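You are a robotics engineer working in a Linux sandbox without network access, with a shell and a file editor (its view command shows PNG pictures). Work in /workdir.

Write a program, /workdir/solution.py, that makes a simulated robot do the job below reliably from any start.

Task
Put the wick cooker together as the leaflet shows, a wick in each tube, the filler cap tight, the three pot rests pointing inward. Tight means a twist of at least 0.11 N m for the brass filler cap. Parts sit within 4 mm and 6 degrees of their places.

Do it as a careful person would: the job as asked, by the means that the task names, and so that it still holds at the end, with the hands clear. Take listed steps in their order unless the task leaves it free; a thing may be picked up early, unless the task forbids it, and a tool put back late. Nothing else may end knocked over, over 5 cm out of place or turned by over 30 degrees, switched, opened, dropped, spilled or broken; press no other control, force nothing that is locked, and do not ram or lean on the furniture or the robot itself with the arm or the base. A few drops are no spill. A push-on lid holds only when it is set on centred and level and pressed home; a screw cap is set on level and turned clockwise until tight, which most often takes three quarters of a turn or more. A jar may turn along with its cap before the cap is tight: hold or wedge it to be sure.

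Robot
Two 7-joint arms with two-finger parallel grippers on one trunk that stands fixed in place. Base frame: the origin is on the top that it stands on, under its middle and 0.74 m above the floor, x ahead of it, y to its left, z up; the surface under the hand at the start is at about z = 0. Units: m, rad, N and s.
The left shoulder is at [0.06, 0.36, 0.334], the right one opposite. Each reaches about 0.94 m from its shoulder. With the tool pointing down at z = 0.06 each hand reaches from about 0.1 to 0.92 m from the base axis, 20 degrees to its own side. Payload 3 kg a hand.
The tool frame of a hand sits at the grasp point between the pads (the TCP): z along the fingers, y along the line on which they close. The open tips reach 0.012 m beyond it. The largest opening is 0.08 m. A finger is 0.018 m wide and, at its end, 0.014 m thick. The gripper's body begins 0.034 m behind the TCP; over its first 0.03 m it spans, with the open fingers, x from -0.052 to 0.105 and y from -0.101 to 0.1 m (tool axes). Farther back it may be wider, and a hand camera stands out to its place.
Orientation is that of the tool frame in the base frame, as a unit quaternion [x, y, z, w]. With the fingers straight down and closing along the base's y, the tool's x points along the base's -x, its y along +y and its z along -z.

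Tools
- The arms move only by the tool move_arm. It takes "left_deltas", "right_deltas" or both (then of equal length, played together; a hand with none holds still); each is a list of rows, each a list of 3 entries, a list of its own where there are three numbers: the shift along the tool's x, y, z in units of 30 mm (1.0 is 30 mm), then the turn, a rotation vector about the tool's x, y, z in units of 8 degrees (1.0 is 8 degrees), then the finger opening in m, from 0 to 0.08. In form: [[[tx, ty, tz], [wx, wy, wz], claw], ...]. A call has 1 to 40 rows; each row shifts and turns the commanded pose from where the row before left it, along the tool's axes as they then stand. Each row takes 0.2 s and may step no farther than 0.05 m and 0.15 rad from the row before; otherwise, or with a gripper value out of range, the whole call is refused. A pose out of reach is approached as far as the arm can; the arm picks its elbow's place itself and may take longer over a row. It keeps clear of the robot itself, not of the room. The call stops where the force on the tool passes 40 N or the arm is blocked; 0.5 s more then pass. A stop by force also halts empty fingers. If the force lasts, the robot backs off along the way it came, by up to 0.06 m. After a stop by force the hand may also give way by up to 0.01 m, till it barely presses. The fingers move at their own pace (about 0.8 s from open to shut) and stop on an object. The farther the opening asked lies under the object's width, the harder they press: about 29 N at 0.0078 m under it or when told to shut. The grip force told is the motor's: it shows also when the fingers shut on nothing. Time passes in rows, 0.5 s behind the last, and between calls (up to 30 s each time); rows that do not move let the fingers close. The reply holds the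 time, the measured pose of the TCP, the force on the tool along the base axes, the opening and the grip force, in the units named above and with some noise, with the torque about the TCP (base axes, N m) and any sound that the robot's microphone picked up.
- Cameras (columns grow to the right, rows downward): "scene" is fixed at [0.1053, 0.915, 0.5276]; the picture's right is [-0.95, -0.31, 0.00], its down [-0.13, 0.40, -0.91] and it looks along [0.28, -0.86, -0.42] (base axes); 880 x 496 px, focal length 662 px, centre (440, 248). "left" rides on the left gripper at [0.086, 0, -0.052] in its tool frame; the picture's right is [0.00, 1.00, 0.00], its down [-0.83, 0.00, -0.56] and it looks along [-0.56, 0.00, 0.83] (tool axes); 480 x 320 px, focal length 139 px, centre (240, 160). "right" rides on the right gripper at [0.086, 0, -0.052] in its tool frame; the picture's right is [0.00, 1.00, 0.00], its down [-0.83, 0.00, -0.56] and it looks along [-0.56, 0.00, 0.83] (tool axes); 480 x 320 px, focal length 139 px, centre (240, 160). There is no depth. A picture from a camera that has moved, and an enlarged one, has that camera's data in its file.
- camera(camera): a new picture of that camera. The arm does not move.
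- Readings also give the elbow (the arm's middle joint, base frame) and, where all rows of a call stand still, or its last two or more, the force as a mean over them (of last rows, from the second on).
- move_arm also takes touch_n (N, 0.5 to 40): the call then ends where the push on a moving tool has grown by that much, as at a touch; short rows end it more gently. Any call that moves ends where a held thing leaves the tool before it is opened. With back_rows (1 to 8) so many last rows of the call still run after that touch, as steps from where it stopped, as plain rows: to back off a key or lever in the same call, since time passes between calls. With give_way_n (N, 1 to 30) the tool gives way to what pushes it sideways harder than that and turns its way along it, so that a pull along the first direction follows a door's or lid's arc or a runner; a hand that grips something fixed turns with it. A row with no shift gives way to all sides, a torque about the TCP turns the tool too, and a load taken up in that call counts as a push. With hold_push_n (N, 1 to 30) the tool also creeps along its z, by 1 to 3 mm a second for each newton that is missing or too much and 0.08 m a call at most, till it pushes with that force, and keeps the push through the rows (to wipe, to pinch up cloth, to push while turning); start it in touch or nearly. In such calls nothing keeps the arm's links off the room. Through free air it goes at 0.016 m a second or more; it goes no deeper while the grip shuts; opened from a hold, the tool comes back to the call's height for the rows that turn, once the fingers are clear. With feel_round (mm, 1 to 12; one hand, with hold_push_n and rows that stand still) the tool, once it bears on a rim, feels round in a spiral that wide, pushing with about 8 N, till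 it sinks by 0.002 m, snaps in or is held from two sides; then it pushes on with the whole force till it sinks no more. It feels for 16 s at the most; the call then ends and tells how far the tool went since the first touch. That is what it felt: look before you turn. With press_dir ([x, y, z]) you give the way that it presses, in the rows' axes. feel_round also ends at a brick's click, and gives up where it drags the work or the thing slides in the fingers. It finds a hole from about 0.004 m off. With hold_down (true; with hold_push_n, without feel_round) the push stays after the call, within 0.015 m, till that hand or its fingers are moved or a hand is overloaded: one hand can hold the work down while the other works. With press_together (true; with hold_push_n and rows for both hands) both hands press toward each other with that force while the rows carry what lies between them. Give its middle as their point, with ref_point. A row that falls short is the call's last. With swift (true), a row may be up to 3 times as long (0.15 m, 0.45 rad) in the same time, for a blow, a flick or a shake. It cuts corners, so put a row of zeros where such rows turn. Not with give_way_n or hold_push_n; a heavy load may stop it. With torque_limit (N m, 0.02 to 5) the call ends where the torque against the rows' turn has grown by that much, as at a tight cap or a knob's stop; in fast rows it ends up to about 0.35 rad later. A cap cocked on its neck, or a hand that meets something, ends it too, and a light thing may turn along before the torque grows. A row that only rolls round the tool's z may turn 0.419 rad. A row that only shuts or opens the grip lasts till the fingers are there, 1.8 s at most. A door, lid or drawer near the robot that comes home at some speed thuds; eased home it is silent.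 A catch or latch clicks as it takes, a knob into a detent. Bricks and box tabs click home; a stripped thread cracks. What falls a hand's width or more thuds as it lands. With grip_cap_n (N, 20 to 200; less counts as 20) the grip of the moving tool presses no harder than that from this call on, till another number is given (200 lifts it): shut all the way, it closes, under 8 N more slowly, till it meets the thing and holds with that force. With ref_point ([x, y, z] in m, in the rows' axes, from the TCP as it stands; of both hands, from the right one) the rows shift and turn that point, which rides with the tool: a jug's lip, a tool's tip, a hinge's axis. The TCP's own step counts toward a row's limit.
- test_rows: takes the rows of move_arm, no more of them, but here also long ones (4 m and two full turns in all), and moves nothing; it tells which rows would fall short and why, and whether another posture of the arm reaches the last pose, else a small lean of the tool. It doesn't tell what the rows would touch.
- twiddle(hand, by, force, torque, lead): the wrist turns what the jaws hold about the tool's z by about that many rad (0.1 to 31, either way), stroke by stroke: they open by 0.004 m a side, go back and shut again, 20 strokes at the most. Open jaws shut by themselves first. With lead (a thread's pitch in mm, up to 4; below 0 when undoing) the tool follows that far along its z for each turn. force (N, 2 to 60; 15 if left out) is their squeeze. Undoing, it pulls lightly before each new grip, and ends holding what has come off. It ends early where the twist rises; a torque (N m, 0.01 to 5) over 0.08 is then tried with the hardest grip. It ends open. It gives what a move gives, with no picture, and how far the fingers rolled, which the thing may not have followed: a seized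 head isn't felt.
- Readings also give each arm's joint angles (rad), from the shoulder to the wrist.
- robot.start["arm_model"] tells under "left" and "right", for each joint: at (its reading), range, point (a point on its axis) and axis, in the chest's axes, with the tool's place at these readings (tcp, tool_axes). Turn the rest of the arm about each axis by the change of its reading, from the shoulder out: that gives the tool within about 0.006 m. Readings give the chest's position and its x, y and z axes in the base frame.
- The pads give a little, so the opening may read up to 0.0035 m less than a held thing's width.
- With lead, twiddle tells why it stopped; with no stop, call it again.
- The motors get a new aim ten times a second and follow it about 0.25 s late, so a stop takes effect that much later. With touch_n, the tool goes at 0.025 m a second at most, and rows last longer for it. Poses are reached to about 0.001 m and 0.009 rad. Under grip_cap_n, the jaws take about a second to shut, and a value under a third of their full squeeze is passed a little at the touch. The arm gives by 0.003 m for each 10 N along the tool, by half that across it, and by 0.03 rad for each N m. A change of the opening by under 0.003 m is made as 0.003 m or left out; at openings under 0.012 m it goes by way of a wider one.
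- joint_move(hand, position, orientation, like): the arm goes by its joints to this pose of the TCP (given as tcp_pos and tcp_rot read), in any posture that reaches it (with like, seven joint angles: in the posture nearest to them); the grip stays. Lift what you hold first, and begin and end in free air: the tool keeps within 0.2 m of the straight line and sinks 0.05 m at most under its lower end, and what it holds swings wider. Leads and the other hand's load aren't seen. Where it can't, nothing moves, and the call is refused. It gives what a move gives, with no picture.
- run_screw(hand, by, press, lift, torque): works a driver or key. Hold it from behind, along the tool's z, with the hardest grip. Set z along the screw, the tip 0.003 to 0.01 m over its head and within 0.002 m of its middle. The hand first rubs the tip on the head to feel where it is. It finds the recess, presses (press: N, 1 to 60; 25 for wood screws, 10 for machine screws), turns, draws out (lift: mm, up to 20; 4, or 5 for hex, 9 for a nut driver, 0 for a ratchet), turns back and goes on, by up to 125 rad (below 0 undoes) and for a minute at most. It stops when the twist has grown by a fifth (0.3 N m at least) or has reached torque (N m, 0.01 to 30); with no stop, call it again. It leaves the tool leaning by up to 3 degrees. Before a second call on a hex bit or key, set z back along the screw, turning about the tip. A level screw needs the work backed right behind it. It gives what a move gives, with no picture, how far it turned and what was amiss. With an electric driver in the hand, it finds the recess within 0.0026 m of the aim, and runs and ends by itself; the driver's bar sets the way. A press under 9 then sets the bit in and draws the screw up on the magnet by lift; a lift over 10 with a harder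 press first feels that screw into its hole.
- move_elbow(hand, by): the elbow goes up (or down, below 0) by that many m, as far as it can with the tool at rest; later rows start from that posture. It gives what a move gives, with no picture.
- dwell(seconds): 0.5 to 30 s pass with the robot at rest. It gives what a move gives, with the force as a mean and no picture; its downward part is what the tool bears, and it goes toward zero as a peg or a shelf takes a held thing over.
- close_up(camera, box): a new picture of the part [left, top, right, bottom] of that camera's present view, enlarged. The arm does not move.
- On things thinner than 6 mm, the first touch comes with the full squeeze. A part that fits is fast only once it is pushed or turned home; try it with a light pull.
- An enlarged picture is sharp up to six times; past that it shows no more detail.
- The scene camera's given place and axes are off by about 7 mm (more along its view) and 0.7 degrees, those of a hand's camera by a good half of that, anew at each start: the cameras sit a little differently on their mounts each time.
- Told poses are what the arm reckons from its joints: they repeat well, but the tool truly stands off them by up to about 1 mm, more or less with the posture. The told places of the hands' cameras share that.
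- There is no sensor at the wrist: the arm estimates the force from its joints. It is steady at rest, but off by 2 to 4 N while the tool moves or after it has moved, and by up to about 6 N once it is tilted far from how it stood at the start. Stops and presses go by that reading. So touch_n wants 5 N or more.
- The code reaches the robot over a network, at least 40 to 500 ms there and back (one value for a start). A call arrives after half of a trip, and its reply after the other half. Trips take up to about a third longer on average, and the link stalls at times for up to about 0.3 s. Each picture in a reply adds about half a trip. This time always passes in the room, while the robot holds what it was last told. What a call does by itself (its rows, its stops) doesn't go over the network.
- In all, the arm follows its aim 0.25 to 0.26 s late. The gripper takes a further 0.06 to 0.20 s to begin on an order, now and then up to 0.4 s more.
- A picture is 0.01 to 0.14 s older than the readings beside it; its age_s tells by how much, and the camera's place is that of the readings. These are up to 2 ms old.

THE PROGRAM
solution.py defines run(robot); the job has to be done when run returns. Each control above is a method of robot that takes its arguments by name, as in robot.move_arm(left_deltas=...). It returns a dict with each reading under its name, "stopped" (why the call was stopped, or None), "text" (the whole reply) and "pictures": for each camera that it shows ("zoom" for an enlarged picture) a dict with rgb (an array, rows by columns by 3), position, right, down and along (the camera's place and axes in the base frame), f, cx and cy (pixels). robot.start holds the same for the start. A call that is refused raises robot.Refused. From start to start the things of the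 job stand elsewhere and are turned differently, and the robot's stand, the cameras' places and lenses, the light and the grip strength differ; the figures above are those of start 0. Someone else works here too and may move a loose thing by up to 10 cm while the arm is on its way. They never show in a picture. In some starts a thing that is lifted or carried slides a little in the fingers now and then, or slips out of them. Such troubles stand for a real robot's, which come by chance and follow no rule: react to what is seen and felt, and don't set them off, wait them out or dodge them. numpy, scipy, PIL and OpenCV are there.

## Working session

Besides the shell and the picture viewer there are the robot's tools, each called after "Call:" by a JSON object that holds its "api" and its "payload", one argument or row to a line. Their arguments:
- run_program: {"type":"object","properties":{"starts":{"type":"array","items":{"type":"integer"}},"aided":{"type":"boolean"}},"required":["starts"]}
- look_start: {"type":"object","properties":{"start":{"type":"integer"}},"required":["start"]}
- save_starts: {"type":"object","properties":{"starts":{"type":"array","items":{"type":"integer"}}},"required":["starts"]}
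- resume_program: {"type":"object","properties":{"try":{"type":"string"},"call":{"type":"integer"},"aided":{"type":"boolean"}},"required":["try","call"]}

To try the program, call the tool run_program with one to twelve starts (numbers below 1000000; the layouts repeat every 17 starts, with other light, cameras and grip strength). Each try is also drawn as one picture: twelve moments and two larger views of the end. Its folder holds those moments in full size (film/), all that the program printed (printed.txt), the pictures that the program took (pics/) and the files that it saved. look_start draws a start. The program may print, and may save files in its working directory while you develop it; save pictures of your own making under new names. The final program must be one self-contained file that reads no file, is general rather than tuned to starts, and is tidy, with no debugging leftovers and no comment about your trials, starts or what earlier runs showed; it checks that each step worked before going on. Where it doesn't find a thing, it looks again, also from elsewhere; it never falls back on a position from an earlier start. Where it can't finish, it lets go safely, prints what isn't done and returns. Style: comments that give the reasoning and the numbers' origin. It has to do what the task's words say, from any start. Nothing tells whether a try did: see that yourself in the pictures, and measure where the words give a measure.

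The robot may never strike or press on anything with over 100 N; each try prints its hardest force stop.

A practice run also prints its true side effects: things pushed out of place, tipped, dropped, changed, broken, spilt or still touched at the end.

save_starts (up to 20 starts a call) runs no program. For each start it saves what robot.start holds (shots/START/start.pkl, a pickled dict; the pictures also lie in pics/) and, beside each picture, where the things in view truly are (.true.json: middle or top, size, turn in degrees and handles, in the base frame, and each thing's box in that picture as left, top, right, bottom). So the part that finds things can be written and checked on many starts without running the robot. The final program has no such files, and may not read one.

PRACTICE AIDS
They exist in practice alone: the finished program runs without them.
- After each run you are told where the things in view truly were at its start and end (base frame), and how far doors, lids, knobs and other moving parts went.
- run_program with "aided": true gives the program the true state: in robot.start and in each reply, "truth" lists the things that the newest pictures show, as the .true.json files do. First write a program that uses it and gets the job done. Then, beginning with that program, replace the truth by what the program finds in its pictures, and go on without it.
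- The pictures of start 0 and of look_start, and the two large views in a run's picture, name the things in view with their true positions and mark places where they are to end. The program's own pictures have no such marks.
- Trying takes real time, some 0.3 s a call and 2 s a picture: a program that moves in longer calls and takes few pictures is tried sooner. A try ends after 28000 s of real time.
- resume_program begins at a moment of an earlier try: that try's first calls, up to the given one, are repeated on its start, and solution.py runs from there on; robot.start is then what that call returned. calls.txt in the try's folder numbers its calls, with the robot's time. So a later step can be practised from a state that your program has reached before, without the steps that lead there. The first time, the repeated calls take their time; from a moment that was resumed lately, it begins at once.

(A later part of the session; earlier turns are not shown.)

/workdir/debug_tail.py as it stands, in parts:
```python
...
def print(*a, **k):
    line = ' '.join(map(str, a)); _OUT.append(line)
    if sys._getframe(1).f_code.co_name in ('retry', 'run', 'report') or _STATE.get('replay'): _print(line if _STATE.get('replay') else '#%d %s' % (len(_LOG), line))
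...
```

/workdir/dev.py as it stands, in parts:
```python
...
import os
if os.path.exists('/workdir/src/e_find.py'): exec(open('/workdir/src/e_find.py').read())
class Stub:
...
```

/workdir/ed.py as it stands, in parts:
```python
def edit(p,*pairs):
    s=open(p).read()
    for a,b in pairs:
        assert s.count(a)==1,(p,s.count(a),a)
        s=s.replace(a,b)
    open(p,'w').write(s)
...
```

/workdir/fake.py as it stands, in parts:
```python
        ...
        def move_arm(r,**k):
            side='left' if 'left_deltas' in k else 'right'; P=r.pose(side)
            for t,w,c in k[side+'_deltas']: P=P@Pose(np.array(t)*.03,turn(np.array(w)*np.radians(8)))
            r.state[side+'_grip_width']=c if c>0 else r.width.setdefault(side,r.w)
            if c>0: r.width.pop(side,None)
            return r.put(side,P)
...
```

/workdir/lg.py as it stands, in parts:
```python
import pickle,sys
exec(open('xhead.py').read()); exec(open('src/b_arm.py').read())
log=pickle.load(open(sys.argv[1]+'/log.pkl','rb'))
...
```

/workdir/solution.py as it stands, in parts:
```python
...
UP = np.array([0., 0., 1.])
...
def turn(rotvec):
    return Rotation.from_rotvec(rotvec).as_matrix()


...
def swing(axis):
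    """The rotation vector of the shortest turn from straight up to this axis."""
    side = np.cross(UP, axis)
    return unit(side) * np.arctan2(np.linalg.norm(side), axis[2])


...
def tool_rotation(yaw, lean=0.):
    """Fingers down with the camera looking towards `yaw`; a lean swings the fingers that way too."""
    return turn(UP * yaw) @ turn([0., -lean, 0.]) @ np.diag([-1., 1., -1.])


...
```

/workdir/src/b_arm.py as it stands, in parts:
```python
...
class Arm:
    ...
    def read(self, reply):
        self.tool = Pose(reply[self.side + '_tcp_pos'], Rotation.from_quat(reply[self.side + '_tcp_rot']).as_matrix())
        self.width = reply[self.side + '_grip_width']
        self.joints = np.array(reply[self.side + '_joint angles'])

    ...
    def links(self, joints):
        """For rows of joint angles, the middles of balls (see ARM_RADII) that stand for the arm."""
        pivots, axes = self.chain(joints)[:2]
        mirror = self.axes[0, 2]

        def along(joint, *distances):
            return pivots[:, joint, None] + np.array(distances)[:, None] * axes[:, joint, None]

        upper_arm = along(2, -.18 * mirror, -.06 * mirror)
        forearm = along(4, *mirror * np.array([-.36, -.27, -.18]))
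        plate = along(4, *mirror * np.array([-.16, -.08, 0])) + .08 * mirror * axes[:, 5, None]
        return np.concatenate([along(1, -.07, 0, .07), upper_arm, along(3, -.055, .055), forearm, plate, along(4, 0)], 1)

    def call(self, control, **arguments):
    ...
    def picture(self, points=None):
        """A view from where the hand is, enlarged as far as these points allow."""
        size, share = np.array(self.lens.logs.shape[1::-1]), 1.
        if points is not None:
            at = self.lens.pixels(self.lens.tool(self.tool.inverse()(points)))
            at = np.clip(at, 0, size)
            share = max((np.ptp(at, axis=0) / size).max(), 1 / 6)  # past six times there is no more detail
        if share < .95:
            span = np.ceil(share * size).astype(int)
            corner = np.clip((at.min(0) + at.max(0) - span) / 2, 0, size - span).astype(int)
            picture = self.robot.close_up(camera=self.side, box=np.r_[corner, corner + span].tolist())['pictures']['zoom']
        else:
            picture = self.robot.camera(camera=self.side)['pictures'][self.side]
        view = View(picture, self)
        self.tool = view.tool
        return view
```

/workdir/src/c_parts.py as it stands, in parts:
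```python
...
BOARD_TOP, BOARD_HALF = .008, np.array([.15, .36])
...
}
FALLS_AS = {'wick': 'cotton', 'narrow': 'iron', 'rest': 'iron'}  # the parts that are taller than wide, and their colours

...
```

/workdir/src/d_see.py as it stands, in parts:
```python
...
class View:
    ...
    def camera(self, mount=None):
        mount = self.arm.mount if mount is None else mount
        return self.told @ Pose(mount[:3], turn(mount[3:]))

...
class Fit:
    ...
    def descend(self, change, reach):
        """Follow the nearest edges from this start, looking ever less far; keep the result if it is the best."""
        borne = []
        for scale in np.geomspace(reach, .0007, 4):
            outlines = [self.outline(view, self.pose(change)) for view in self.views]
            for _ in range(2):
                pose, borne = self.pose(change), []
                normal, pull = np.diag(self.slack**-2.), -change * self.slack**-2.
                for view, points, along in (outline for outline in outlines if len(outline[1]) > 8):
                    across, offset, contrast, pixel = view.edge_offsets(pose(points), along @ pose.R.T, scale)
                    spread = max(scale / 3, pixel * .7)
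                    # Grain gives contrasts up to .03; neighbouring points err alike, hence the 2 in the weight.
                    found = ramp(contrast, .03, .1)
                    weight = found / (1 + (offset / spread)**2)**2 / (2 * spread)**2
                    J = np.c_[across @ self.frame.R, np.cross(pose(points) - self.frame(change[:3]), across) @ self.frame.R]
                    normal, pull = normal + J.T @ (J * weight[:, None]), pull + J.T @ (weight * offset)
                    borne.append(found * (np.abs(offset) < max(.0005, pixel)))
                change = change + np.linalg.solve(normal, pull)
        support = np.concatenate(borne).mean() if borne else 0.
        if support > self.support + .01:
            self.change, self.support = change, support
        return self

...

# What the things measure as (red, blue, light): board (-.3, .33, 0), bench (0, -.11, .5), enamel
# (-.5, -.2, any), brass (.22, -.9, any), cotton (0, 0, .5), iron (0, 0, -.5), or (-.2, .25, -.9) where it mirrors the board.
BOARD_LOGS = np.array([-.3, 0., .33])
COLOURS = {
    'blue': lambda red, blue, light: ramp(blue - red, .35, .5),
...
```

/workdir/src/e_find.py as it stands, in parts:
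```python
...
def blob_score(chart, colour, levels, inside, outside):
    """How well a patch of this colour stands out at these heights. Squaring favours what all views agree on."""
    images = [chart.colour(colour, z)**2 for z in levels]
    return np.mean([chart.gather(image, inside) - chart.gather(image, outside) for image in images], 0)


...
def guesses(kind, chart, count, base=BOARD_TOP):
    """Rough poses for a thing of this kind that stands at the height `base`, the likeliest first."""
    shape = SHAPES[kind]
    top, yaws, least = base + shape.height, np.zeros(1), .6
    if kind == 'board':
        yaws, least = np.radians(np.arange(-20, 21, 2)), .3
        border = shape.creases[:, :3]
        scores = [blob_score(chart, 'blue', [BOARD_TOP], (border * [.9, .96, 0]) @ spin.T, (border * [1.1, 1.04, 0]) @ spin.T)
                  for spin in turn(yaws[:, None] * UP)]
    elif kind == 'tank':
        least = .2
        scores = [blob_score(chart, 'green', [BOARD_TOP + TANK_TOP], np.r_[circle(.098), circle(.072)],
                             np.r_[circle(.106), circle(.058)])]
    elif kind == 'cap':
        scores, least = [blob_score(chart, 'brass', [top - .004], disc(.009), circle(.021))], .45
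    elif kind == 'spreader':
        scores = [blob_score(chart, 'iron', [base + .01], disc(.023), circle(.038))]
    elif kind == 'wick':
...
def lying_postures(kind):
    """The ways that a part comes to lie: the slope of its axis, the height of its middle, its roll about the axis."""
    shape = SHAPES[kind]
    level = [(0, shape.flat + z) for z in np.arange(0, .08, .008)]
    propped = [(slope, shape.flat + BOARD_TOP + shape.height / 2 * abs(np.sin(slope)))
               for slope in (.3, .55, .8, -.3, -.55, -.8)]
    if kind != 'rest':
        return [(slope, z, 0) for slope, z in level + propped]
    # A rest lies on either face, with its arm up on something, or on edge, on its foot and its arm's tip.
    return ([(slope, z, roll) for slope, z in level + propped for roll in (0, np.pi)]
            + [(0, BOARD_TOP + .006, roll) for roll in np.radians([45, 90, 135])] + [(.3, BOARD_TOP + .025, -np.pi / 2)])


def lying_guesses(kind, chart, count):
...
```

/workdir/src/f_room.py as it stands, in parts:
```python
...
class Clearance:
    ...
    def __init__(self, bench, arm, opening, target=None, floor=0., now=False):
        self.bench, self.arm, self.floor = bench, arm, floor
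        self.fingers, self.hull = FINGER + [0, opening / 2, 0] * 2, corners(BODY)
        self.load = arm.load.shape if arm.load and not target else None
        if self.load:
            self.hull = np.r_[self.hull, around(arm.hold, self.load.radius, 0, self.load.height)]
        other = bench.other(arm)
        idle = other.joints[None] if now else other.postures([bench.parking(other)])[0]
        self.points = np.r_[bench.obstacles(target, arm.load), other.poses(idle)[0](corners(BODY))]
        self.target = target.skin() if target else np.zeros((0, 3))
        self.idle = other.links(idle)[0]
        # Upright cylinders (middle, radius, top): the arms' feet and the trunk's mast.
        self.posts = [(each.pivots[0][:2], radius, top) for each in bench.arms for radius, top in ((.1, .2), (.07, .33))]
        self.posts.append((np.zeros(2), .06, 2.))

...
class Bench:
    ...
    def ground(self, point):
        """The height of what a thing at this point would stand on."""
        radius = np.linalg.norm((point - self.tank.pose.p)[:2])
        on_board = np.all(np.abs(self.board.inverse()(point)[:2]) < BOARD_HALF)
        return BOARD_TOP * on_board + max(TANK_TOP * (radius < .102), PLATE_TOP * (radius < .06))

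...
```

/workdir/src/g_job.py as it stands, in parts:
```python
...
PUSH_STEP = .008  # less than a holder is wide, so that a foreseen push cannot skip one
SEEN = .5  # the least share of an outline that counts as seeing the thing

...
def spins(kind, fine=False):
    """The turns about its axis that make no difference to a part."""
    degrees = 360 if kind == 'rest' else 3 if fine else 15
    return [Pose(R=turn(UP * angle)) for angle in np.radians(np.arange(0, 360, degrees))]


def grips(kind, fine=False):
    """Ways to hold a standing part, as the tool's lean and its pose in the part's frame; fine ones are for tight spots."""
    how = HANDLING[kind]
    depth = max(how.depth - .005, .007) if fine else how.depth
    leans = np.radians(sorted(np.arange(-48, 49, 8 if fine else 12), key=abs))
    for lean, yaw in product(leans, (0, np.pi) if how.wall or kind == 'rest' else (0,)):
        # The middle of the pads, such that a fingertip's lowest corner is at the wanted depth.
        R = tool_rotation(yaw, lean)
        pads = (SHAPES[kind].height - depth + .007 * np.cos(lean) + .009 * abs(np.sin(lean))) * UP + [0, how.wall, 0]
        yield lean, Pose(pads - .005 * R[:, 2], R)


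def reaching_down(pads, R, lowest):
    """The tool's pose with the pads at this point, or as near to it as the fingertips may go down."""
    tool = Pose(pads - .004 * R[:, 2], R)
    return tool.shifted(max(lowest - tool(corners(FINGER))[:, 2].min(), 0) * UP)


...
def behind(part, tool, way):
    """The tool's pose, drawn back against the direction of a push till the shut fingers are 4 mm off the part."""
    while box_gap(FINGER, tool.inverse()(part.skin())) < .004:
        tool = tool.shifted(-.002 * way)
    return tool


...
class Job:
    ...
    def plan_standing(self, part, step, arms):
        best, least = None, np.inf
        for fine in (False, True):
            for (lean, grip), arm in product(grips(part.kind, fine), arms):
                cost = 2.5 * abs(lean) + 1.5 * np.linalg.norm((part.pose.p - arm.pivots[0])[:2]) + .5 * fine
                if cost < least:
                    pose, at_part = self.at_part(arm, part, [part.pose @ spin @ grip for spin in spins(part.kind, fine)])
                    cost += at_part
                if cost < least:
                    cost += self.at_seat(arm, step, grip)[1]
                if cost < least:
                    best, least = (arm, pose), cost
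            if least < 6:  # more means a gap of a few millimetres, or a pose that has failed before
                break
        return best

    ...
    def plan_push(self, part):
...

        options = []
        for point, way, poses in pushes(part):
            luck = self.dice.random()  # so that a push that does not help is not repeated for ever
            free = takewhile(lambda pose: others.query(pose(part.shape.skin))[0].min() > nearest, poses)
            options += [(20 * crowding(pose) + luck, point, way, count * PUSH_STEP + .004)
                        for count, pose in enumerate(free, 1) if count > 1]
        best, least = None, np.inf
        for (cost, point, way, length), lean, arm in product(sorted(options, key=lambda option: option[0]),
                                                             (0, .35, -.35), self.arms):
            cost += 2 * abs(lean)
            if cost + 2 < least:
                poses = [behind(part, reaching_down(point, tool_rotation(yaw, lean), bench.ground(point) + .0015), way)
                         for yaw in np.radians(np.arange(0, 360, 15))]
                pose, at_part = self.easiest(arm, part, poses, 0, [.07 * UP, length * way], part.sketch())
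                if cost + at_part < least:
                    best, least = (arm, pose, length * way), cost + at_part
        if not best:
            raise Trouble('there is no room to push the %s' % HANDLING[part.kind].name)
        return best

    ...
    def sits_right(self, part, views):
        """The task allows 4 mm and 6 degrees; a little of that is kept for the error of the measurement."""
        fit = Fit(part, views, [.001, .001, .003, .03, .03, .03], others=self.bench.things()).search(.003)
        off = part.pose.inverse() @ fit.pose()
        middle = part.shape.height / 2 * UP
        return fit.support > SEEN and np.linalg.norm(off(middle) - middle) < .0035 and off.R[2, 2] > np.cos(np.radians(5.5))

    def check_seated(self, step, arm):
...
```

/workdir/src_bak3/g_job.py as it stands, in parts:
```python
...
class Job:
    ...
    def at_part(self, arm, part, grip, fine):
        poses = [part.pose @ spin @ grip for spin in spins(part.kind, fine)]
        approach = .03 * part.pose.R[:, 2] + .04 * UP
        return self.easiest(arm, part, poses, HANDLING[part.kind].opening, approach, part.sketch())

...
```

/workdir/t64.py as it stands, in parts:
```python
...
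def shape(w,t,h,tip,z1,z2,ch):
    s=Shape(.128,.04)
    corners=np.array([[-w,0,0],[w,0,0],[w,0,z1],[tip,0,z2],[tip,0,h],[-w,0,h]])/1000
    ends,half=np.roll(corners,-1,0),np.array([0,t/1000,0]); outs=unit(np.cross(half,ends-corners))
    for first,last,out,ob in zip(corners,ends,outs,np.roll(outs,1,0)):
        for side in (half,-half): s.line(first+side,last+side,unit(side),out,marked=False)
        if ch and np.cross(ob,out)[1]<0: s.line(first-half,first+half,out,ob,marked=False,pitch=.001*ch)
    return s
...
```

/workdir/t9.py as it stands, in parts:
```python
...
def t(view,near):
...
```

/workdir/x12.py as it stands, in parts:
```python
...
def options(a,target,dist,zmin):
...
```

```bash
cd /workdir && cat > e1.py <<'EOF'
from ed import *
edit('src/g_job.py',
("""        for (cost, point, way, length), lean, arm in product(sorted(options, key=lambda option: option[0]),
                                                             (0, .35, -.35), self.arms):
            cost += 2 * abs(lean)
            if cost + 2 < least:
                poses = [behind(part, reaching_down(point, tool_rotation(yaw, lean), bench.ground(point) + .0015), way)
                         for yaw in np.radians(np.arange(0, 360, 15))]
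""","""        options.sort(key=lambda option: option[0])
        for (cost, point, way, length), tilt, arm in product(options, PUSH_TILTS, self.arms):
            cost += 2 * np.linalg.norm(tilt)
            if cost + 2 < least:
                lowest, turns = bench.ground(point) + .0015, map(tool_rotation, np.radians(np.arange(0, 360, 15)))
                poses = [behind(part, reaching_down(point, R @ turn(tilt), lowest), way) for R in turns]
"""),
("""SEEN = .5  #""","""PUSH_TILTS = [(0, 0, 0), (0, .35, 0), (0, -.35, 0), (.3, 0, 0), (-.3, 0, 0)]  # they swing the palm off a tall thing
SEEN = .5  #"""),
('''"""Ways to hold a standing part, as the tool's lean and its pose in the part's frame; fine ones are for tight spots."""''',
 '''"""Ways to hold a standing part: the tool's lean and its pose in the part's frame. Fine ones suit tight spots."""'''),
("""                    pose, at_part = self.at_part(arm, part, [part.pose @ spin @ grip for spin in spins(part.kind, fine)])
""","""                    poses = [part.pose @ spin @ grip for spin in spins(part.kind, fine)]
                    pose, at_part = self.at_part(arm, part, poses)
"""),
("""        return fit.support > SEEN and np.linalg.norm(off(middle) - middle) < .0035 and off.R[2, 2] > np.cos(np.radians(5.5))
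""","""        shift, lean = np.linalg.norm(off(middle) - middle), np.linalg.norm(swing(off.R[:, 2]))
        return fit.support > SEEN and shift < .0035 and lean < np.radians(5.5)
"""))
edit('src/b_arm.py',
("""        return np.concatenate([along(1, -.07, 0, .07), upper_arm, along(3, -.055, .055), forearm, plate, along(4, 0)], 1)
""","""        shoulder, elbow, wrist = along(1, -.07, 0, .07), along(3, -.055, .055), along(4, 0)
        return np.concatenate([shoulder, upper_arm, elbow, forearm, plate, wrist], 1)
"""),
("""            picture = self.robot.close_up(camera=self.side, box=np.r_[corner, corner + span].tolist())['pictures']['zoom']
""","""            box = np.r_[corner, corner + span].tolist()
            picture = self.robot.close_up(camera=self.side, box=box)['pictures']['zoom']
"""))
edit('src/c_parts.py',
("# the parts that are taller than wide, and their colours","# what is taller than wide, and its colour"))
edit('src/d_see.py',
("""                    J = np.c_[across @ self.frame.R, np.cross(pose(points) - self.frame(change[:3]), across) @ self.frame.R]
""","""                    levers = np.cross(pose(points) - self.frame(change[:3]), across)
                    J = np.c_[across @ self.frame.R, levers @ self.frame.R]
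"""),
("""# What the things measure as (red, blue, light): board (-.3, .33, 0), bench (0, -.11, .5), enamel
# (-.5, -.2, any), brass (.22, -.9, any), cotton (0, 0, .5), iron (0, 0, -.5), or (-.2, .25, -.9) where it mirrors the board.
""","""# What the things measure as (red, blue, light): board (-.3, .33, 0), bench (0, -.11, .5),
# enamel (-.5, -.2, any), brass (.22, -.9, any), cotton (0, 0, .5), and iron (0, 0, -.5),
# or (-.2, .25, -.9) where it mirrors the board.
"""))
edit('src/e_find.py',
("""        border = shape.creases[:, :3]
        scores = [blob_score(chart, 'blue', [BOARD_TOP], (border * [.9, .96, 0]) @ spin.T, (border * [1.1, 1.04, 0]) @ spin.T)
                  for spin in turn(yaws[:, None] * UP)]
""","""        inside, outside = shape.creases[:, :3] * [.9, .96, 0], shape.creases[:, :3] * [1.1, 1.04, 0]
        scores = [blob_score(chart, 'blue', [BOARD_TOP], inside @ spin.T, outside @ spin.T)
                  for spin in turn(yaws[:, None] * UP)]
"""),
("""    return ([(slope, z, roll) for slope, z in level + propped for roll in (0, np.pi)]
            + [(0, BOARD_TOP + .006, roll) for roll in np.radians([45, 90, 135])] + [(.3, BOARD_TOP + .025, -np.pi / 2)])
""","""    return ([(slope, z, roll) for slope, z in level + propped for roll in (0, np.pi)]
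            + [(0, BOARD_TOP + .006, roll) for roll in np.radians([45, 90, 135])]
            + [(.3, BOARD_TOP + .025, -np.pi / 2)])
"""))
edit('src/f_room.py',
("""        self.posts = [(each.pivots[0][:2], radius, top) for each in bench.arms for radius, top in ((.1, .2), (.07, .33))]
""","""        self.posts = [(each.pivots[0][:2], *size) for each in bench.arms for size in ((.1, .2), (.07, .33))]
"""))
EOF
python e1.py && awk 'length>120{print FILENAME":"FNR": "length}' src/*.py; python build.py final && python -m pyflakes solution.py; cat dryall.sh; time python t67.py 1 wick -.025 -.179 -.47 .88 | tail -8
```

```text
1943 lines
export OMP_NUM_THREADS=1 OPENBLAS_NUM_THREADS=1; (python fake.py 0 1 2 3 4 5 6 7 8 > v/o1.txt 2>&1 & python fake.py 9 10 11 12 13 14 15 16 > v/o2.txt 2>&1; wait); cat v/o1.txt v/o2.txt | grep -v "^twiddle\|^The cooker" | uniq
grip False
left [ 0.31966444 -0.17156397  0.02510132] [ 0.02469811  0.01319104 -0.        ] [-0.07648626  0.2854506  -0.95533649]
grip False
there is no room to push the wick
python3.13: No module named pyflakes

real	1m26.387s
user	1m26.474s
sys	0m0.054s
```

Call:
{"api": "run_program", "payload": {
  "starts": [37,38]
}}

```text
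start 37: the program ran to its end; ended at 1379 s after 468 calls; force stops 0; side effects: none; picture: runs/042_start37/film.png
truly, at the start (base frame, m): green fuel tank middle [0.362, 0.018, 0.062], turned -90.0 degrees; cotton wick middle [0.252, -0.152, 0.041], turned -90.0 degrees; cotton wick middle [0.252, -0.2, 0.041], turned -90.0 degrees; cotton wick middle [0.252, -0.248, 0.041], turned -90.0 degrees; cotton wick middle [0.302, -0.152, 0.041], turned -90.0 degrees; cotton wick middle [0.302, -0.2, 0.041], turned -90.0 degrees; cotton wick middle [0.302, -0.248, 0.041], turned -90.0 degrees; narrow burner sleeve middle [0.204, 0.378, 0.047], turned 148.0 degrees; wide burner sleeve middle [0.144, 0.202, 0.043], turned -3.0 degrees; wind shield middle [0.38, 0.293, 0.054], turned -79.0 degrees; flame spreader middle [0.291, -0.339, 0.021], turned 121.0 degrees; iron pot rest middle [0.438, -0.147, 0.072], turned 0.0 degrees; iron pot rest middle [0.438, -0.197, 0.072], turned 0.0 degrees; iron pot rest middle [0.438, -0.247, 0.072], turned 0.0 degrees; brass filler cap middle [0.459, -0.325, 0.016], turned 38.0 degrees; leaflet middle [0.635, -0.013, 0.133], turned -90.0 degrees
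truly, at the end (base frame, m): green fuel tank middle [0.362, 0.018, 0.062], turned -90.0 degrees; cotton wick middle [0.362, -0.02, 0.106], turned -150.0 degrees; cotton wick middle [0.394, 0.036, 0.106], turned 75.0 degrees; cotton wick middle [0.362, 0.055, 0.106], turned -165.0 degrees; cotton wick middle [0.329, -0.002, 0.106], turned -120.0 degrees; cotton wick middle [0.395, -0.001, 0.106], turned 121.0 degrees; cotton wick middle [0.128, -0.259, 0.005], turned -83.0 degrees; narrow burner sleeve middle [0.204, 0.379, 0.047], turned 148.0 degrees; wide burner sleeve middle [0.144, 0.202, 0.043], turned -3.0 degrees; wind shield middle [0.38, 0.293, 0.054], turned -79.0 degrees; flame spreader middle [0.291, -0.339, 0.021], turned 121.0 degrees; iron pot rest middle [0.438, -0.147, 0.071], turned 0.0 degrees; iron pot rest middle [0.438, -0.197, 0.071], turned 0.0 degrees; iron pot rest middle [0.438, -0.247, 0.071], turned 0.0 degrees; brass filler cap middle [0.275, 0.018, 0.074], turned 98.0 degrees
Trying again: a part slipped out of the left hand.
Trying again: the jaws read 0.0000 m on the wick.
Trying again: no wick was found within reach.
Trying again: no wick was found within reach.
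Trying again: no wick was found within reach.
Trying again: no wick was found within reach.
Trying again: no wick was found within reach.
Trying again: no wick was found within reach.
Trying again: no wick was found within reach.
Trying again: no wick was found within reach.
Trying again: no wick was found within reach.
Trying again: no wick was found within reach.
Trying again: no wick was found within reach.
Giving up: no wick was found within reach. Not mounted: wick, narrow sleeve, wide sleeve, wind shield, flame spreader, pot rest, pot rest, pot rest.

start 38: the program ran to its end; ended at 978 s after 505 calls; force stops 0; side effects: none; picture: runs/042_start38/film.png
truly, at the start (base frame, m): green fuel tank middle [0.362, 0.018, 0.062], turned -90.0 degrees; cotton wick middle [0.252, -0.152, 0.041], turned -90.0 degrees; cotton wick middle [0.252, -0.2, 0.041], turned -90.0 degrees; cotton wick middle [0.252, -0.248, 0.041], turned -90.0 degrees; cotton wick middle [0.302, -0.152, 0.041], turned -90.0 degrees; cotton wick middle [0.302, -0.2, 0.041], turned -90.0 degrees; cotton wick middle [0.302, -0.248, 0.041], turned -90.0 degrees; narrow burner sleeve middle [0.304, 0.39, 0.049], turned -100.0 degrees; wide burner sleeve middle [0.184, 0.265, 0.048], turned 6.0 degrees; wind shield middle [0.432, 0.228, 0.054], turned -90.0 degrees; flame spreader middle [0.281, -0.334, 0.021], turned -1.0 degrees; iron pot rest middle [0.438, -0.147, 0.072], turned 0.0 degrees; iron pot rest middle [0.438, -0.197, 0.072], turned 0.0 degrees; iron pot rest middle [0.438, -0.247, 0.072], turned 0.0 degrees; brass filler cap middle [0.361, -0.303, 0.016], turned -117.0 degrees; leaflet middle [0.633, 0.014, 0.133], turned -90.0 degrees
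truly, at the end (base frame, m): green fuel tank middle [0.362, 0.018, 0.062], turned -90.0 degrees; cotton wick middle [0.362, -0.02, 0.106], turned -150.0 degrees; cotton wick middle [0.394, 0.038, 0.106], turned 75.0 degrees; cotton wick middle [0.329, 0.038, 0.106], turned -105.0 degrees; cotton wick middle [0.329, 0.0, 0.106], turned 0.0 degrees; cotton wick middle [0.394, -0.001, 0.106], turned -60.0 degrees; cotton wick middle [0.362, 0.057, 0.106], turned -15.0 degrees; narrow burner sleeve middle [0.362, 0.018, 0.116], turned -174.0 degrees; wide burner sleeve middle [0.362, 0.019, 0.116], turned 67.0 degrees; wind shield middle [0.363, 0.018, 0.109], turned -89.0 degrees; flame spreader middle [0.363, 0.019, 0.163], turned -120.0 degrees; iron pot rest middle [0.329, -0.039, 0.127], turned -120.0 degrees; iron pot rest middle [0.429, 0.018, 0.127], turned 0.0 degrees; iron pot rest middle [0.329, 0.076, 0.127], turned 120.0 degrees; brass filler cap middle [0.275, 0.018, 0.074], turned 154.0 degrees
The cooker is put together.
```

```bash
cd /workdir && cat runs/042_start37/calls.txt | sed -n '195,300p' | cut -c1-150; ls runs/042_start37/pics | wc -l
```

```text
195 397.4 s close_up
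196 398.3 s move_arm
197 400.9 s move_arm
198 401.0 s close_up
199 402.2 s move_arm
200 404.4 s move_arm
201 406.5 s move_arm
202 411.1 s joint_move
203 412.9 s joint_move
204 413.0 s close_up
205 413.1 s close_up
206 413.3 s close_up
207 413.5 s close_up
208 414.4 s move_arm
209 418.8 s move_arm
210 419.8 s move_arm
211 422.0 s move_arm
212 422.1 s close_up
213 425.3 s joint_move
214 425.4 s close_up
215 427.5 s move_arm
216 430.1 s joint_move
217 432.3 s move_arm
218 432.4 s close_up
219 433.3 s move_arm
220 435.9 s move_arm
221 436.0 s close_up
222 437.4 s move_arm
223 439.4 s move_arm
224 441.6 s move_arm
225 444.2 s joint_move
226 446.2 s joint_move
227 448.3 s joint_move
228 450.5 s joint_move
229 450.6 s close_up
230 452.8 s joint_move
231 454.8 s joint_move
232 454.9 s close_up
233 457.1 s joint_move
234 457.2 s close_up
235 461.0 s joint_move
236 463.0 s move_arm
237 463.1 s close_up
238 465.1 s move_arm
239 467.7 s joint_move
240 469.9 s move_arm
241 470.0 s close_up
242 470.9 s move_arm
243 473.3 s move_arm
244 473.4 s close_up
245 474.6 s move_arm
246 475.8 s move_arm
247 477.6 s move_arm
248 479.1 s move_arm
249 480.5 s joint_move
250 480.6 s close_up
251 483.1 s joint_move
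252 483.1 s close_up
253 488.9 s joint_move
254 489.0 s close_up
255 510.2 s joint_move
256 512.9 s joint_move
257 514.9 s joint_move
258 516.8 s joint_move
259 516.9 s close_up
260 519.0 s move_arm
261 521.6 s joint_move
262 523.8 s move_arm
263 523.9 s close_up
264 524.8 s move_arm
265 527.4 s move_arm
266 527.5 s close_up
267 528.9 s move_arm
268 531.1 s move_arm
269 533.5 s move_arm
270 536.8 s joint_move
271 536.9 s close_up
272 537.0 s close_up
273 537.2 s close_up
274 537.4 s close_up
275 538.3 s move_arm
276 542.7 s move_arm
277 543.7 s move_arm
278 545.9 s move_arm
279 546.0 s close_up
280 578.5 s joint_move
281 580.9 s joint_move
282 583.3 s joint_move
283 583.4 s close_up
284 585.2 s joint_move
285 587.0 s joint_move
286 587.1 s close_up
287 589.7 s joint_move
288 589.8 s close_up
289 605.5 s joint_move
290 605.6 s close_up
291 608.9 s joint_move
292 609.0 s close_up
293 611.3 s joint_move
294 611.4 s close_up
295 630.2 s joint_move
296 632.1 s joint_move
297 634.1 s joint_move
298 635.7 s joint_move
299 637.5 s joint_move
300 637.6 s close_up
336
```

View /workdir/runs/042_start37/film.png

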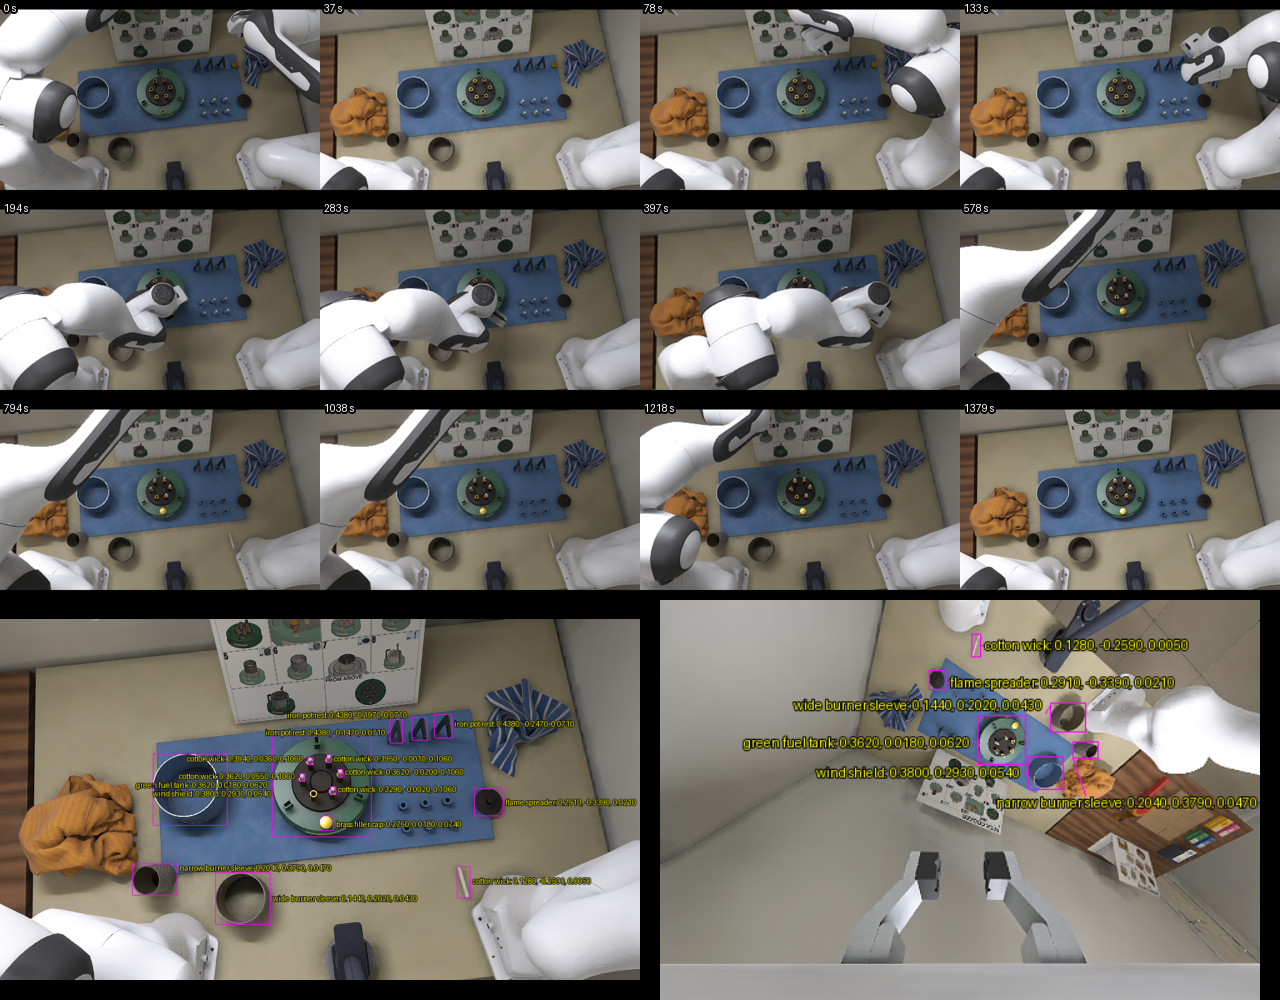

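```bash
cd /workdir && ls runs/042_start37/ && ls runs/042_start37/pics | grep png | sed -n '85,125p' | tr '\n' ' '; cat debug_tail.py; cat lg2.py | head -40
```

```text
calls.txt
film
film.png
pics
printed.txt
solution.py
308_zoom.png 313_zoom.png 314_zoom.png 315_zoom.png 317_zoom.png 322_zoom.png 327_zoom.png 330_zoom.png 332_zoom.png 334_zoom.png 336_zoom.png 339_zoom.png 345_zoom.png 349_zoom.png 351_zoom.png 354_zoom.png 356_zoom.png 358_zoom.png 360_zoom.png 362_zoom.png 364_zoom.png 367_zoom.png 369_zoom.png 371_zoom.png 373_zoom.png 376_zoom.png 378_zoom.png 383_zoom.png 386_zoom.png 388_zoom.png 390_zoom.png 392_zoom.png 394_zoom.png 397_zoom.png 399_zoom.png 401_zoom.png 403_zoom.png 405_zoom.png 407_zoom.png 410_zoom.png 412_zoom.png 

# ---- development only -------------------------------------------------------------------------
import pickle, time, traceback, sys
np.set_printoptions(suppress=True, linewidth=200, precision=4)
_OUT, _print = [], print
def print(*a, **k):
    line = ' '.join(map(str, a)); _OUT.append(line)
    if sys._getframe(1).f_code.co_name in ('retry', 'run', 'report') or _STATE.get('replay'): _print(line if _STATE.get('replay') else '#%d %s' % (len(_LOG), line))
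_LOG, _STATE = [], {'truth': None, 't': 0, 'n': 0, 'pic': 0}
_NAME = {'cap': 'filler cap', 'spreader': 'spreader', 'wick': 'cotton wick', 'rest': 'pot rest', 'narrow': 'narrow', 'wide': 'wide', 'shield': 'shield', 'tank': 'tank', 'board': 'board'}
def _pack(r):
    r = dict(r)
    r['pictures'] = {k: dict(p, rgb=cv2.imencode('.png', p['rgb'])[1]) for k, p in (r.get('pictures') or {}).items()}
    return r
class _Recorder:
    def __init__(s, robot):
        s.robot, s.start, s.Refused = robot, robot.start, robot.Refused
        _LOG.append(('start', {}, _pack(robot.start)))
    def __getattr__(s, name):
        def call(**kw):
            try: r = getattr(s.robot, name)(**kw)
            except s.Refused as e:
                _LOG.append((name, kw, str(e))); print('   REFUSED', name, str(e)[:200]); raise
            _LOG.append((name, kw, _pack(r))); _STATE['t'] = r.get('time_s', _STATE['t']); _STATE['n'] += 1
            if r.get('pictures'): _STATE['truth'] = r.get('truth'); _STATE['pic'] = len(_LOG) - 1
            if r.get('stopped'): print('   STOP', len(_LOG) - 1, name, r['stopped'])
            if 'sound' in r or 'heard' in r['text'] or 'thud' in r['text']: print('   SOUND', len(_LOG) - 1, r.get('sound'), r['text'][-150:].replace('\n', ' '))
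            return r
        return call
def _mm(v): return '[' + ' '.join('%.1f' % (1000 * x) for x in v) + ']'
def _versus(kind, pose):
    ts = [t for t in _STATE['truth'] or [] if _NAME[kind] in t['name']]
    if not ts: return ''
    mid = pose([.017, 0, .064] if kind == 'rest' else [0, 0, SHAPES[kind].height / 2])
    t = min(ts, key=lambda t: np.linalg.norm(t['centre'] - mid))
    return 'err %s true tilt %s' % (_mm(mid - t['centre']), t['tilt'])
def _wrap(owner, name, after=None, before=None):
    f = getattr(owner, name)
    def g(*a, **k):
        if before: before(*a, **k)
        r = f(*a, **k)
        if after: after(r, *a, **k)
        return r
    setattr(owner, name, g)
def _fit(r, self, *a, **k):
    who = sys._getframe(2).f_code.co_name
    if who in ('search', 'hop'): return
    P = self.pose()
    print('    fit #%d %s %s n%d sup %.2f d %s %s tilt %.1f %s' % (_STATE['pic'], who, self.part.kind, len(self.views), self.support, _mm(self.change[:3]), np.degrees(self.change[3:]).round(1), np.degrees(np.arccos(min(P.R[2, 2], 1))), _versus(self.part.kind, P)))
_wrap(Fit, 'search', _fit); _wrap(Fit, 'descend', _fit)
_wrap(Job, 'mount', before=lambda s, k, *a: print('== %s  call %d t %.0f cpu %.0f' % (k.kind, len(_LOG), _STATE['t'], time.process_time())))
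_wrap(Job, 'scan', before=lambda s, m, *a: print('  scan', m))
_wrap(Job, 'plan', lambda r, s, p, *a: print('  plan', r[0].side, r[1].p, 'lean %.0f yaw %.0f' % (np.degrees(np.arcsin(-r[1].R[2, 0])), np.degrees(np.arctan2(-r[1].R[0, 1], r[1].R[1, 1])))))
_wrap(Job, 'plan_push', lambda r, s, p: print('  push', r[0].side, r[1].p, 'lean %.0f yaw %.0f' % (np.degrees(np.arcsin(-r[1].R[2, 0])), np.degrees(np.arctan2(-r[1].R[0, 1], r[1].R[1, 1]))), 'way', r[2], 'call', len(_LOG)))
_wrap(Job, 'pick', lambda r, s, *a: print('  picked call %d w %.4f' % (len(_LOG), r.width)))
_wrap(Job, 'hand_over', lambda r, s, *a: print('  handed over call %d w %.4f' % (len(_LOG), r.width)))
_wrap(Job, 'calibrate', lambda r, s, a: print('  mount', a.side, _mm(a.mount[:3]), np.degrees(a.mount[3:]).round(2)))
_run = run
def run(robot):
    _STATE['replay'] = robot.__class__.__name__ == 'Replayer'
    try: _run(_Recorder(robot))
    except Exception: print(traceback.format_exc())
    print('calls %d t %.0f cpu %.0f' % (len(_LOG), _STATE['t'], time.process_time()))
    if not _STATE['replay']:
        pickle.dump(_LOG, open('log.pkl', 'wb')); open('debug.txt', 'w').write('\n'.join(_OUT) + '\n')
import pickle,sys,numpy as np,cv2
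from scipy.spatial.transform import Rotation as Ro
from geo import tile,show
np.set_printoptions(suppress=True,linewidth=220,precision=4)
def dump(L,a,b,name=None):
    for i in range(a,min(b+1,len(L))):
        n,k,r=L[i]
        if isinstance(r,str): print(i,n,'REFUSED',r); continue
        if r.get('pictures'):
            print(i,n,[(t['name'][-10:],t['centre'],t['tilt'],t['yaw']) for t in r.get('truth') or [] if name and any(x in t['name'] for x in name.split(','))]); continue
        side=k.get('hand') or ('left' if 'left_deltas' in k else 'right')
        R=Ro.from_quat(r[side+'_tcp_rot']).as_matrix()
        print(i,n[:5],side[0],len(k.get(side+'_deltas',[])),{a:b for a,b in k.items() if a not in('left_deltas','right_deltas','like','orientation','hand','position')},np.array(r[side+'_tcp_pos']),'z',R[:,2].round(3),'F',r[side+'_contact_force'],'w',r[side+'_grip_width'],(r['stopped'] or '')[:60])
def pics(L,idx,cols=3,scale=1.,out='v/m.png'):
    ims=[]
    for i in idx:
        for p in L[i][2]['pictures'].values():
            im=cv2.imdecode(p['rgb'],1)[::-1,::-1]; im=cv2.resize(im,(int(480*scale),int(320*scale)),interpolation=cv2.INTER_AREA).copy()
            cv2.putText(im,str(i),(3,14),0,.5,(255,255,0),1); ims.append(im)
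    while len(ims)%cols: ims.append(ims[0]*0)
    cv2.imwrite(out,np.vstack([np.hstack(ims[j:j+cols]) for j in range(0,len(ims),cols)])[...,::-1])
if __name__=='__main__':
    import glob
    run=sys.argv[1] if '/' in sys.argv[1] else glob.glob('runs/'+sys.argv[1].replace(':','_start'))[0]
    L=pickle.load(open(run+'/log.pkl','rb')); a,b=int(sys.argv[2]),int(sys.argv[3])
    dump(L,a,b,sys.argv[4] if len(sys.argv)>4 else None)
    idx=[i for i in range(a,min(b+1,len(L))) if not isinstance(L[i][2],str) and L[i][2].get('pictures')]
    if idx: pics(L,idx[-12:],3,.85)
```

```bash
cd /workdir && ls runs/042_start37/pics | grep png | tr '\n' ' ' | sed 's/_zoom.png//g' | cut -c1-900; head -5 runs/042_start37/calls.txt; grep -c . runs/042_start37/calls.txt; cat > pv.py <<'EOF'
"""python pv.py RUN:START n.. : tile pictures of a final-build run"""
import sys,glob,cv2,numpy as np
run=glob.glob('runs/'+sys.argv[1].replace(':','_start'))[0]; ims=[]
for n in sys.argv[2:]:
    f=glob.glob(run+'/pics/%03d_*.png'%int(n))[0]; im=cv2.resize(cv2.imread(f)[::-1,::-1],(408,272),interpolation=cv2.INTER_AREA).copy(); cv2.putText(im,n,(3,14),0,.5,(0,255,255),1); ims.append(im)
while len(ims)%3: ims.append(ims[0]*0)
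cv2.imwrite('v/m.png',np.vstack([np.hstack(ims[j:j+3]) for j in range(0,len(ims),3)]))
EOF
```

```text
000_left.png 000_right.png 000_scene.png 004_right.png 008_left.png 013 015 018 020 023 026 032 035 037 040 042 045 047 050 053 058 061 064 071 073 077 085 090 094 101 102_right.png 103 106 107_right.png 108 114 125 155 157 159 164 167 172 173 174 175 181 185 189 194 195 196 197 202 205 209 212 218 219 220 221 226 228 233 236 242 243 244 245 251 253 257 260 269 272 274 277 282 285 291 293 295 301 305 308 313 314 315 317 322 327 330 332 334 336 339 345 349 351 354 356 358 360 362 364 367 369 371 373 376 378 383 386 388 390 392 394 397 399 401 403 405 407 410 412 414 420 423 425 428 430 432 434 437 439 444 447 449 451 453 455 457 460 462 464 466 468 470 472 475 481 484 486 489 491 493 495 497 499 501 503 505 508 511 513 517 520 523 
1 0.8 s move_arm
2 2.6 s move_arm
3 3.9 s joint_move
4 4.0 s camera
5 6.7 s joint_move
468
```

```bash
cd /workdir && cat > pv.py <<'EOF'
"""python pv.py RUN:START a b : tile pictures of calls a..b of a final-build run"""
import sys,glob,cv2,numpy as np
run=glob.glob('runs/'+sys.argv[1].replace(':','_start'))[0]; ims=[]
calls=[int(l.split()[0]) for l in open(run+'/calls.txt') if l.split()[3] in('camera','close_up')]
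files=[f for f in sorted(glob.glob(run+'/pics/*.png')) if '/000_' not in f]; assert len(calls)==len(files),(len(calls),len(files))
for n,f in zip(calls,files):
    if int(sys.argv[2])<=n<=int(sys.argv[3]):
        im=cv2.resize(cv2.imread(f)[::-1,::-1],(408,272),interpolation=cv2.INTER_AREA).copy(); cv2.putText(im,'%d %s'%(n,f.split('/')[-1][:3]),(3,14),0,.5,(0,255,255),1); ims.append(im)
ims=ims[:12]
while len(ims)%3: ims.append(ims[0]*0)
cv2.imwrite('v/m.png',np.vstack([np.hstack(ims[j:j+3]) for j in range(0,len(ims),3)]))
EOF
python pv.py 042:37 214 259
```

```text
(no output)
```

View /workdir/v/m.png

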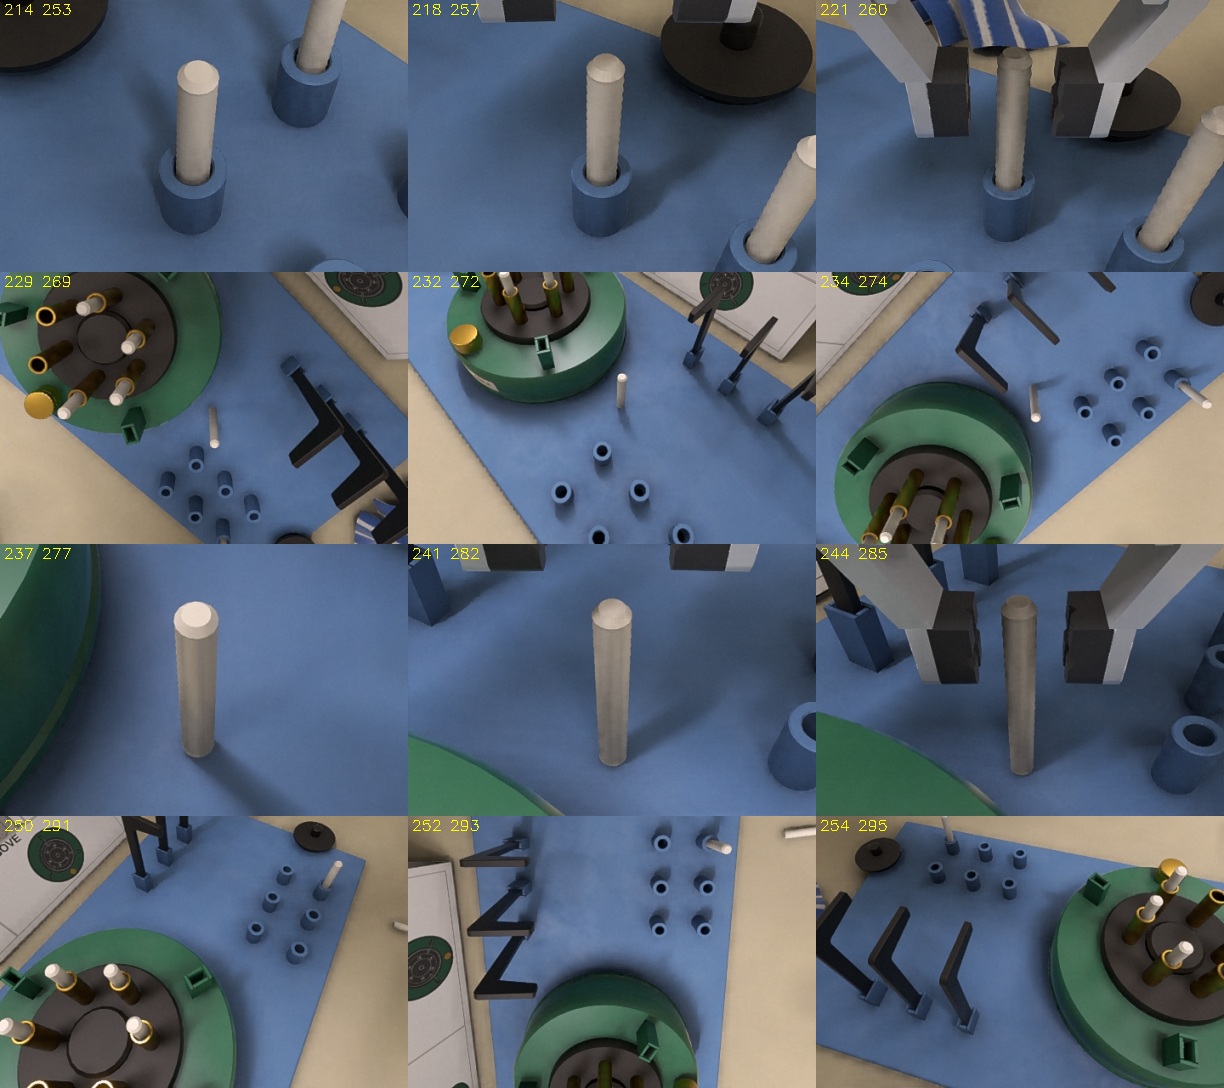

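```bash
cd /workdir && cat > solution.py <<'EOF'
import numpy as np
def run(robot):
    def show(r):
        print([ (t['name'][-4:], t['centre'], t.get('tilt')) for t in r.get('truth') or [] if 'wick' in t['name']])
    print(robot.start.get('text','')[:300])
    show(robot.camera(camera='right'))
    r=robot.move_arm(right_deltas=[[[0,0,0],[0,0,0],0.0]]); print(r['text'][-900:])
    for i in range(2): show(robot.camera(camera='right')); show(robot.camera(camera='scene'))
EOF
python - <<'EOF'
import json,glob
for n in (260,285):
    f=glob.glob('/workdir/runs/042_start37/pics/%d_*.json'%n)[0]; print(open(f).read()[:500])
EOF
```

```text
{"position": [0.2608, -0.173, 0.118], "right": [0.867, 0.4983, -0.0009], "down": [0.4121, -0.7161, 0.5633], "along": [0.28, -0.4887, -0.8263], "f": 431.0, "cx": 272.5, "cy": 16.0, "age_s": 0.032}
{"position": [0.3123, -0.0509, 0.1197], "right": [0.866, 0.5001, 0.001], "down": [0.413, -0.7162, 0.5625], "along": [0.282, -0.4868, -0.8268], "f": 397.7, "cx": 232.9, "cy": 37.1, "age_s": 0.021}
```

```bash
cd /workdir && sed -i "s/camera='right'/camera='left'/g; s/right_deltas/left_deltas/" solution.py
```

```text
(no output)
```

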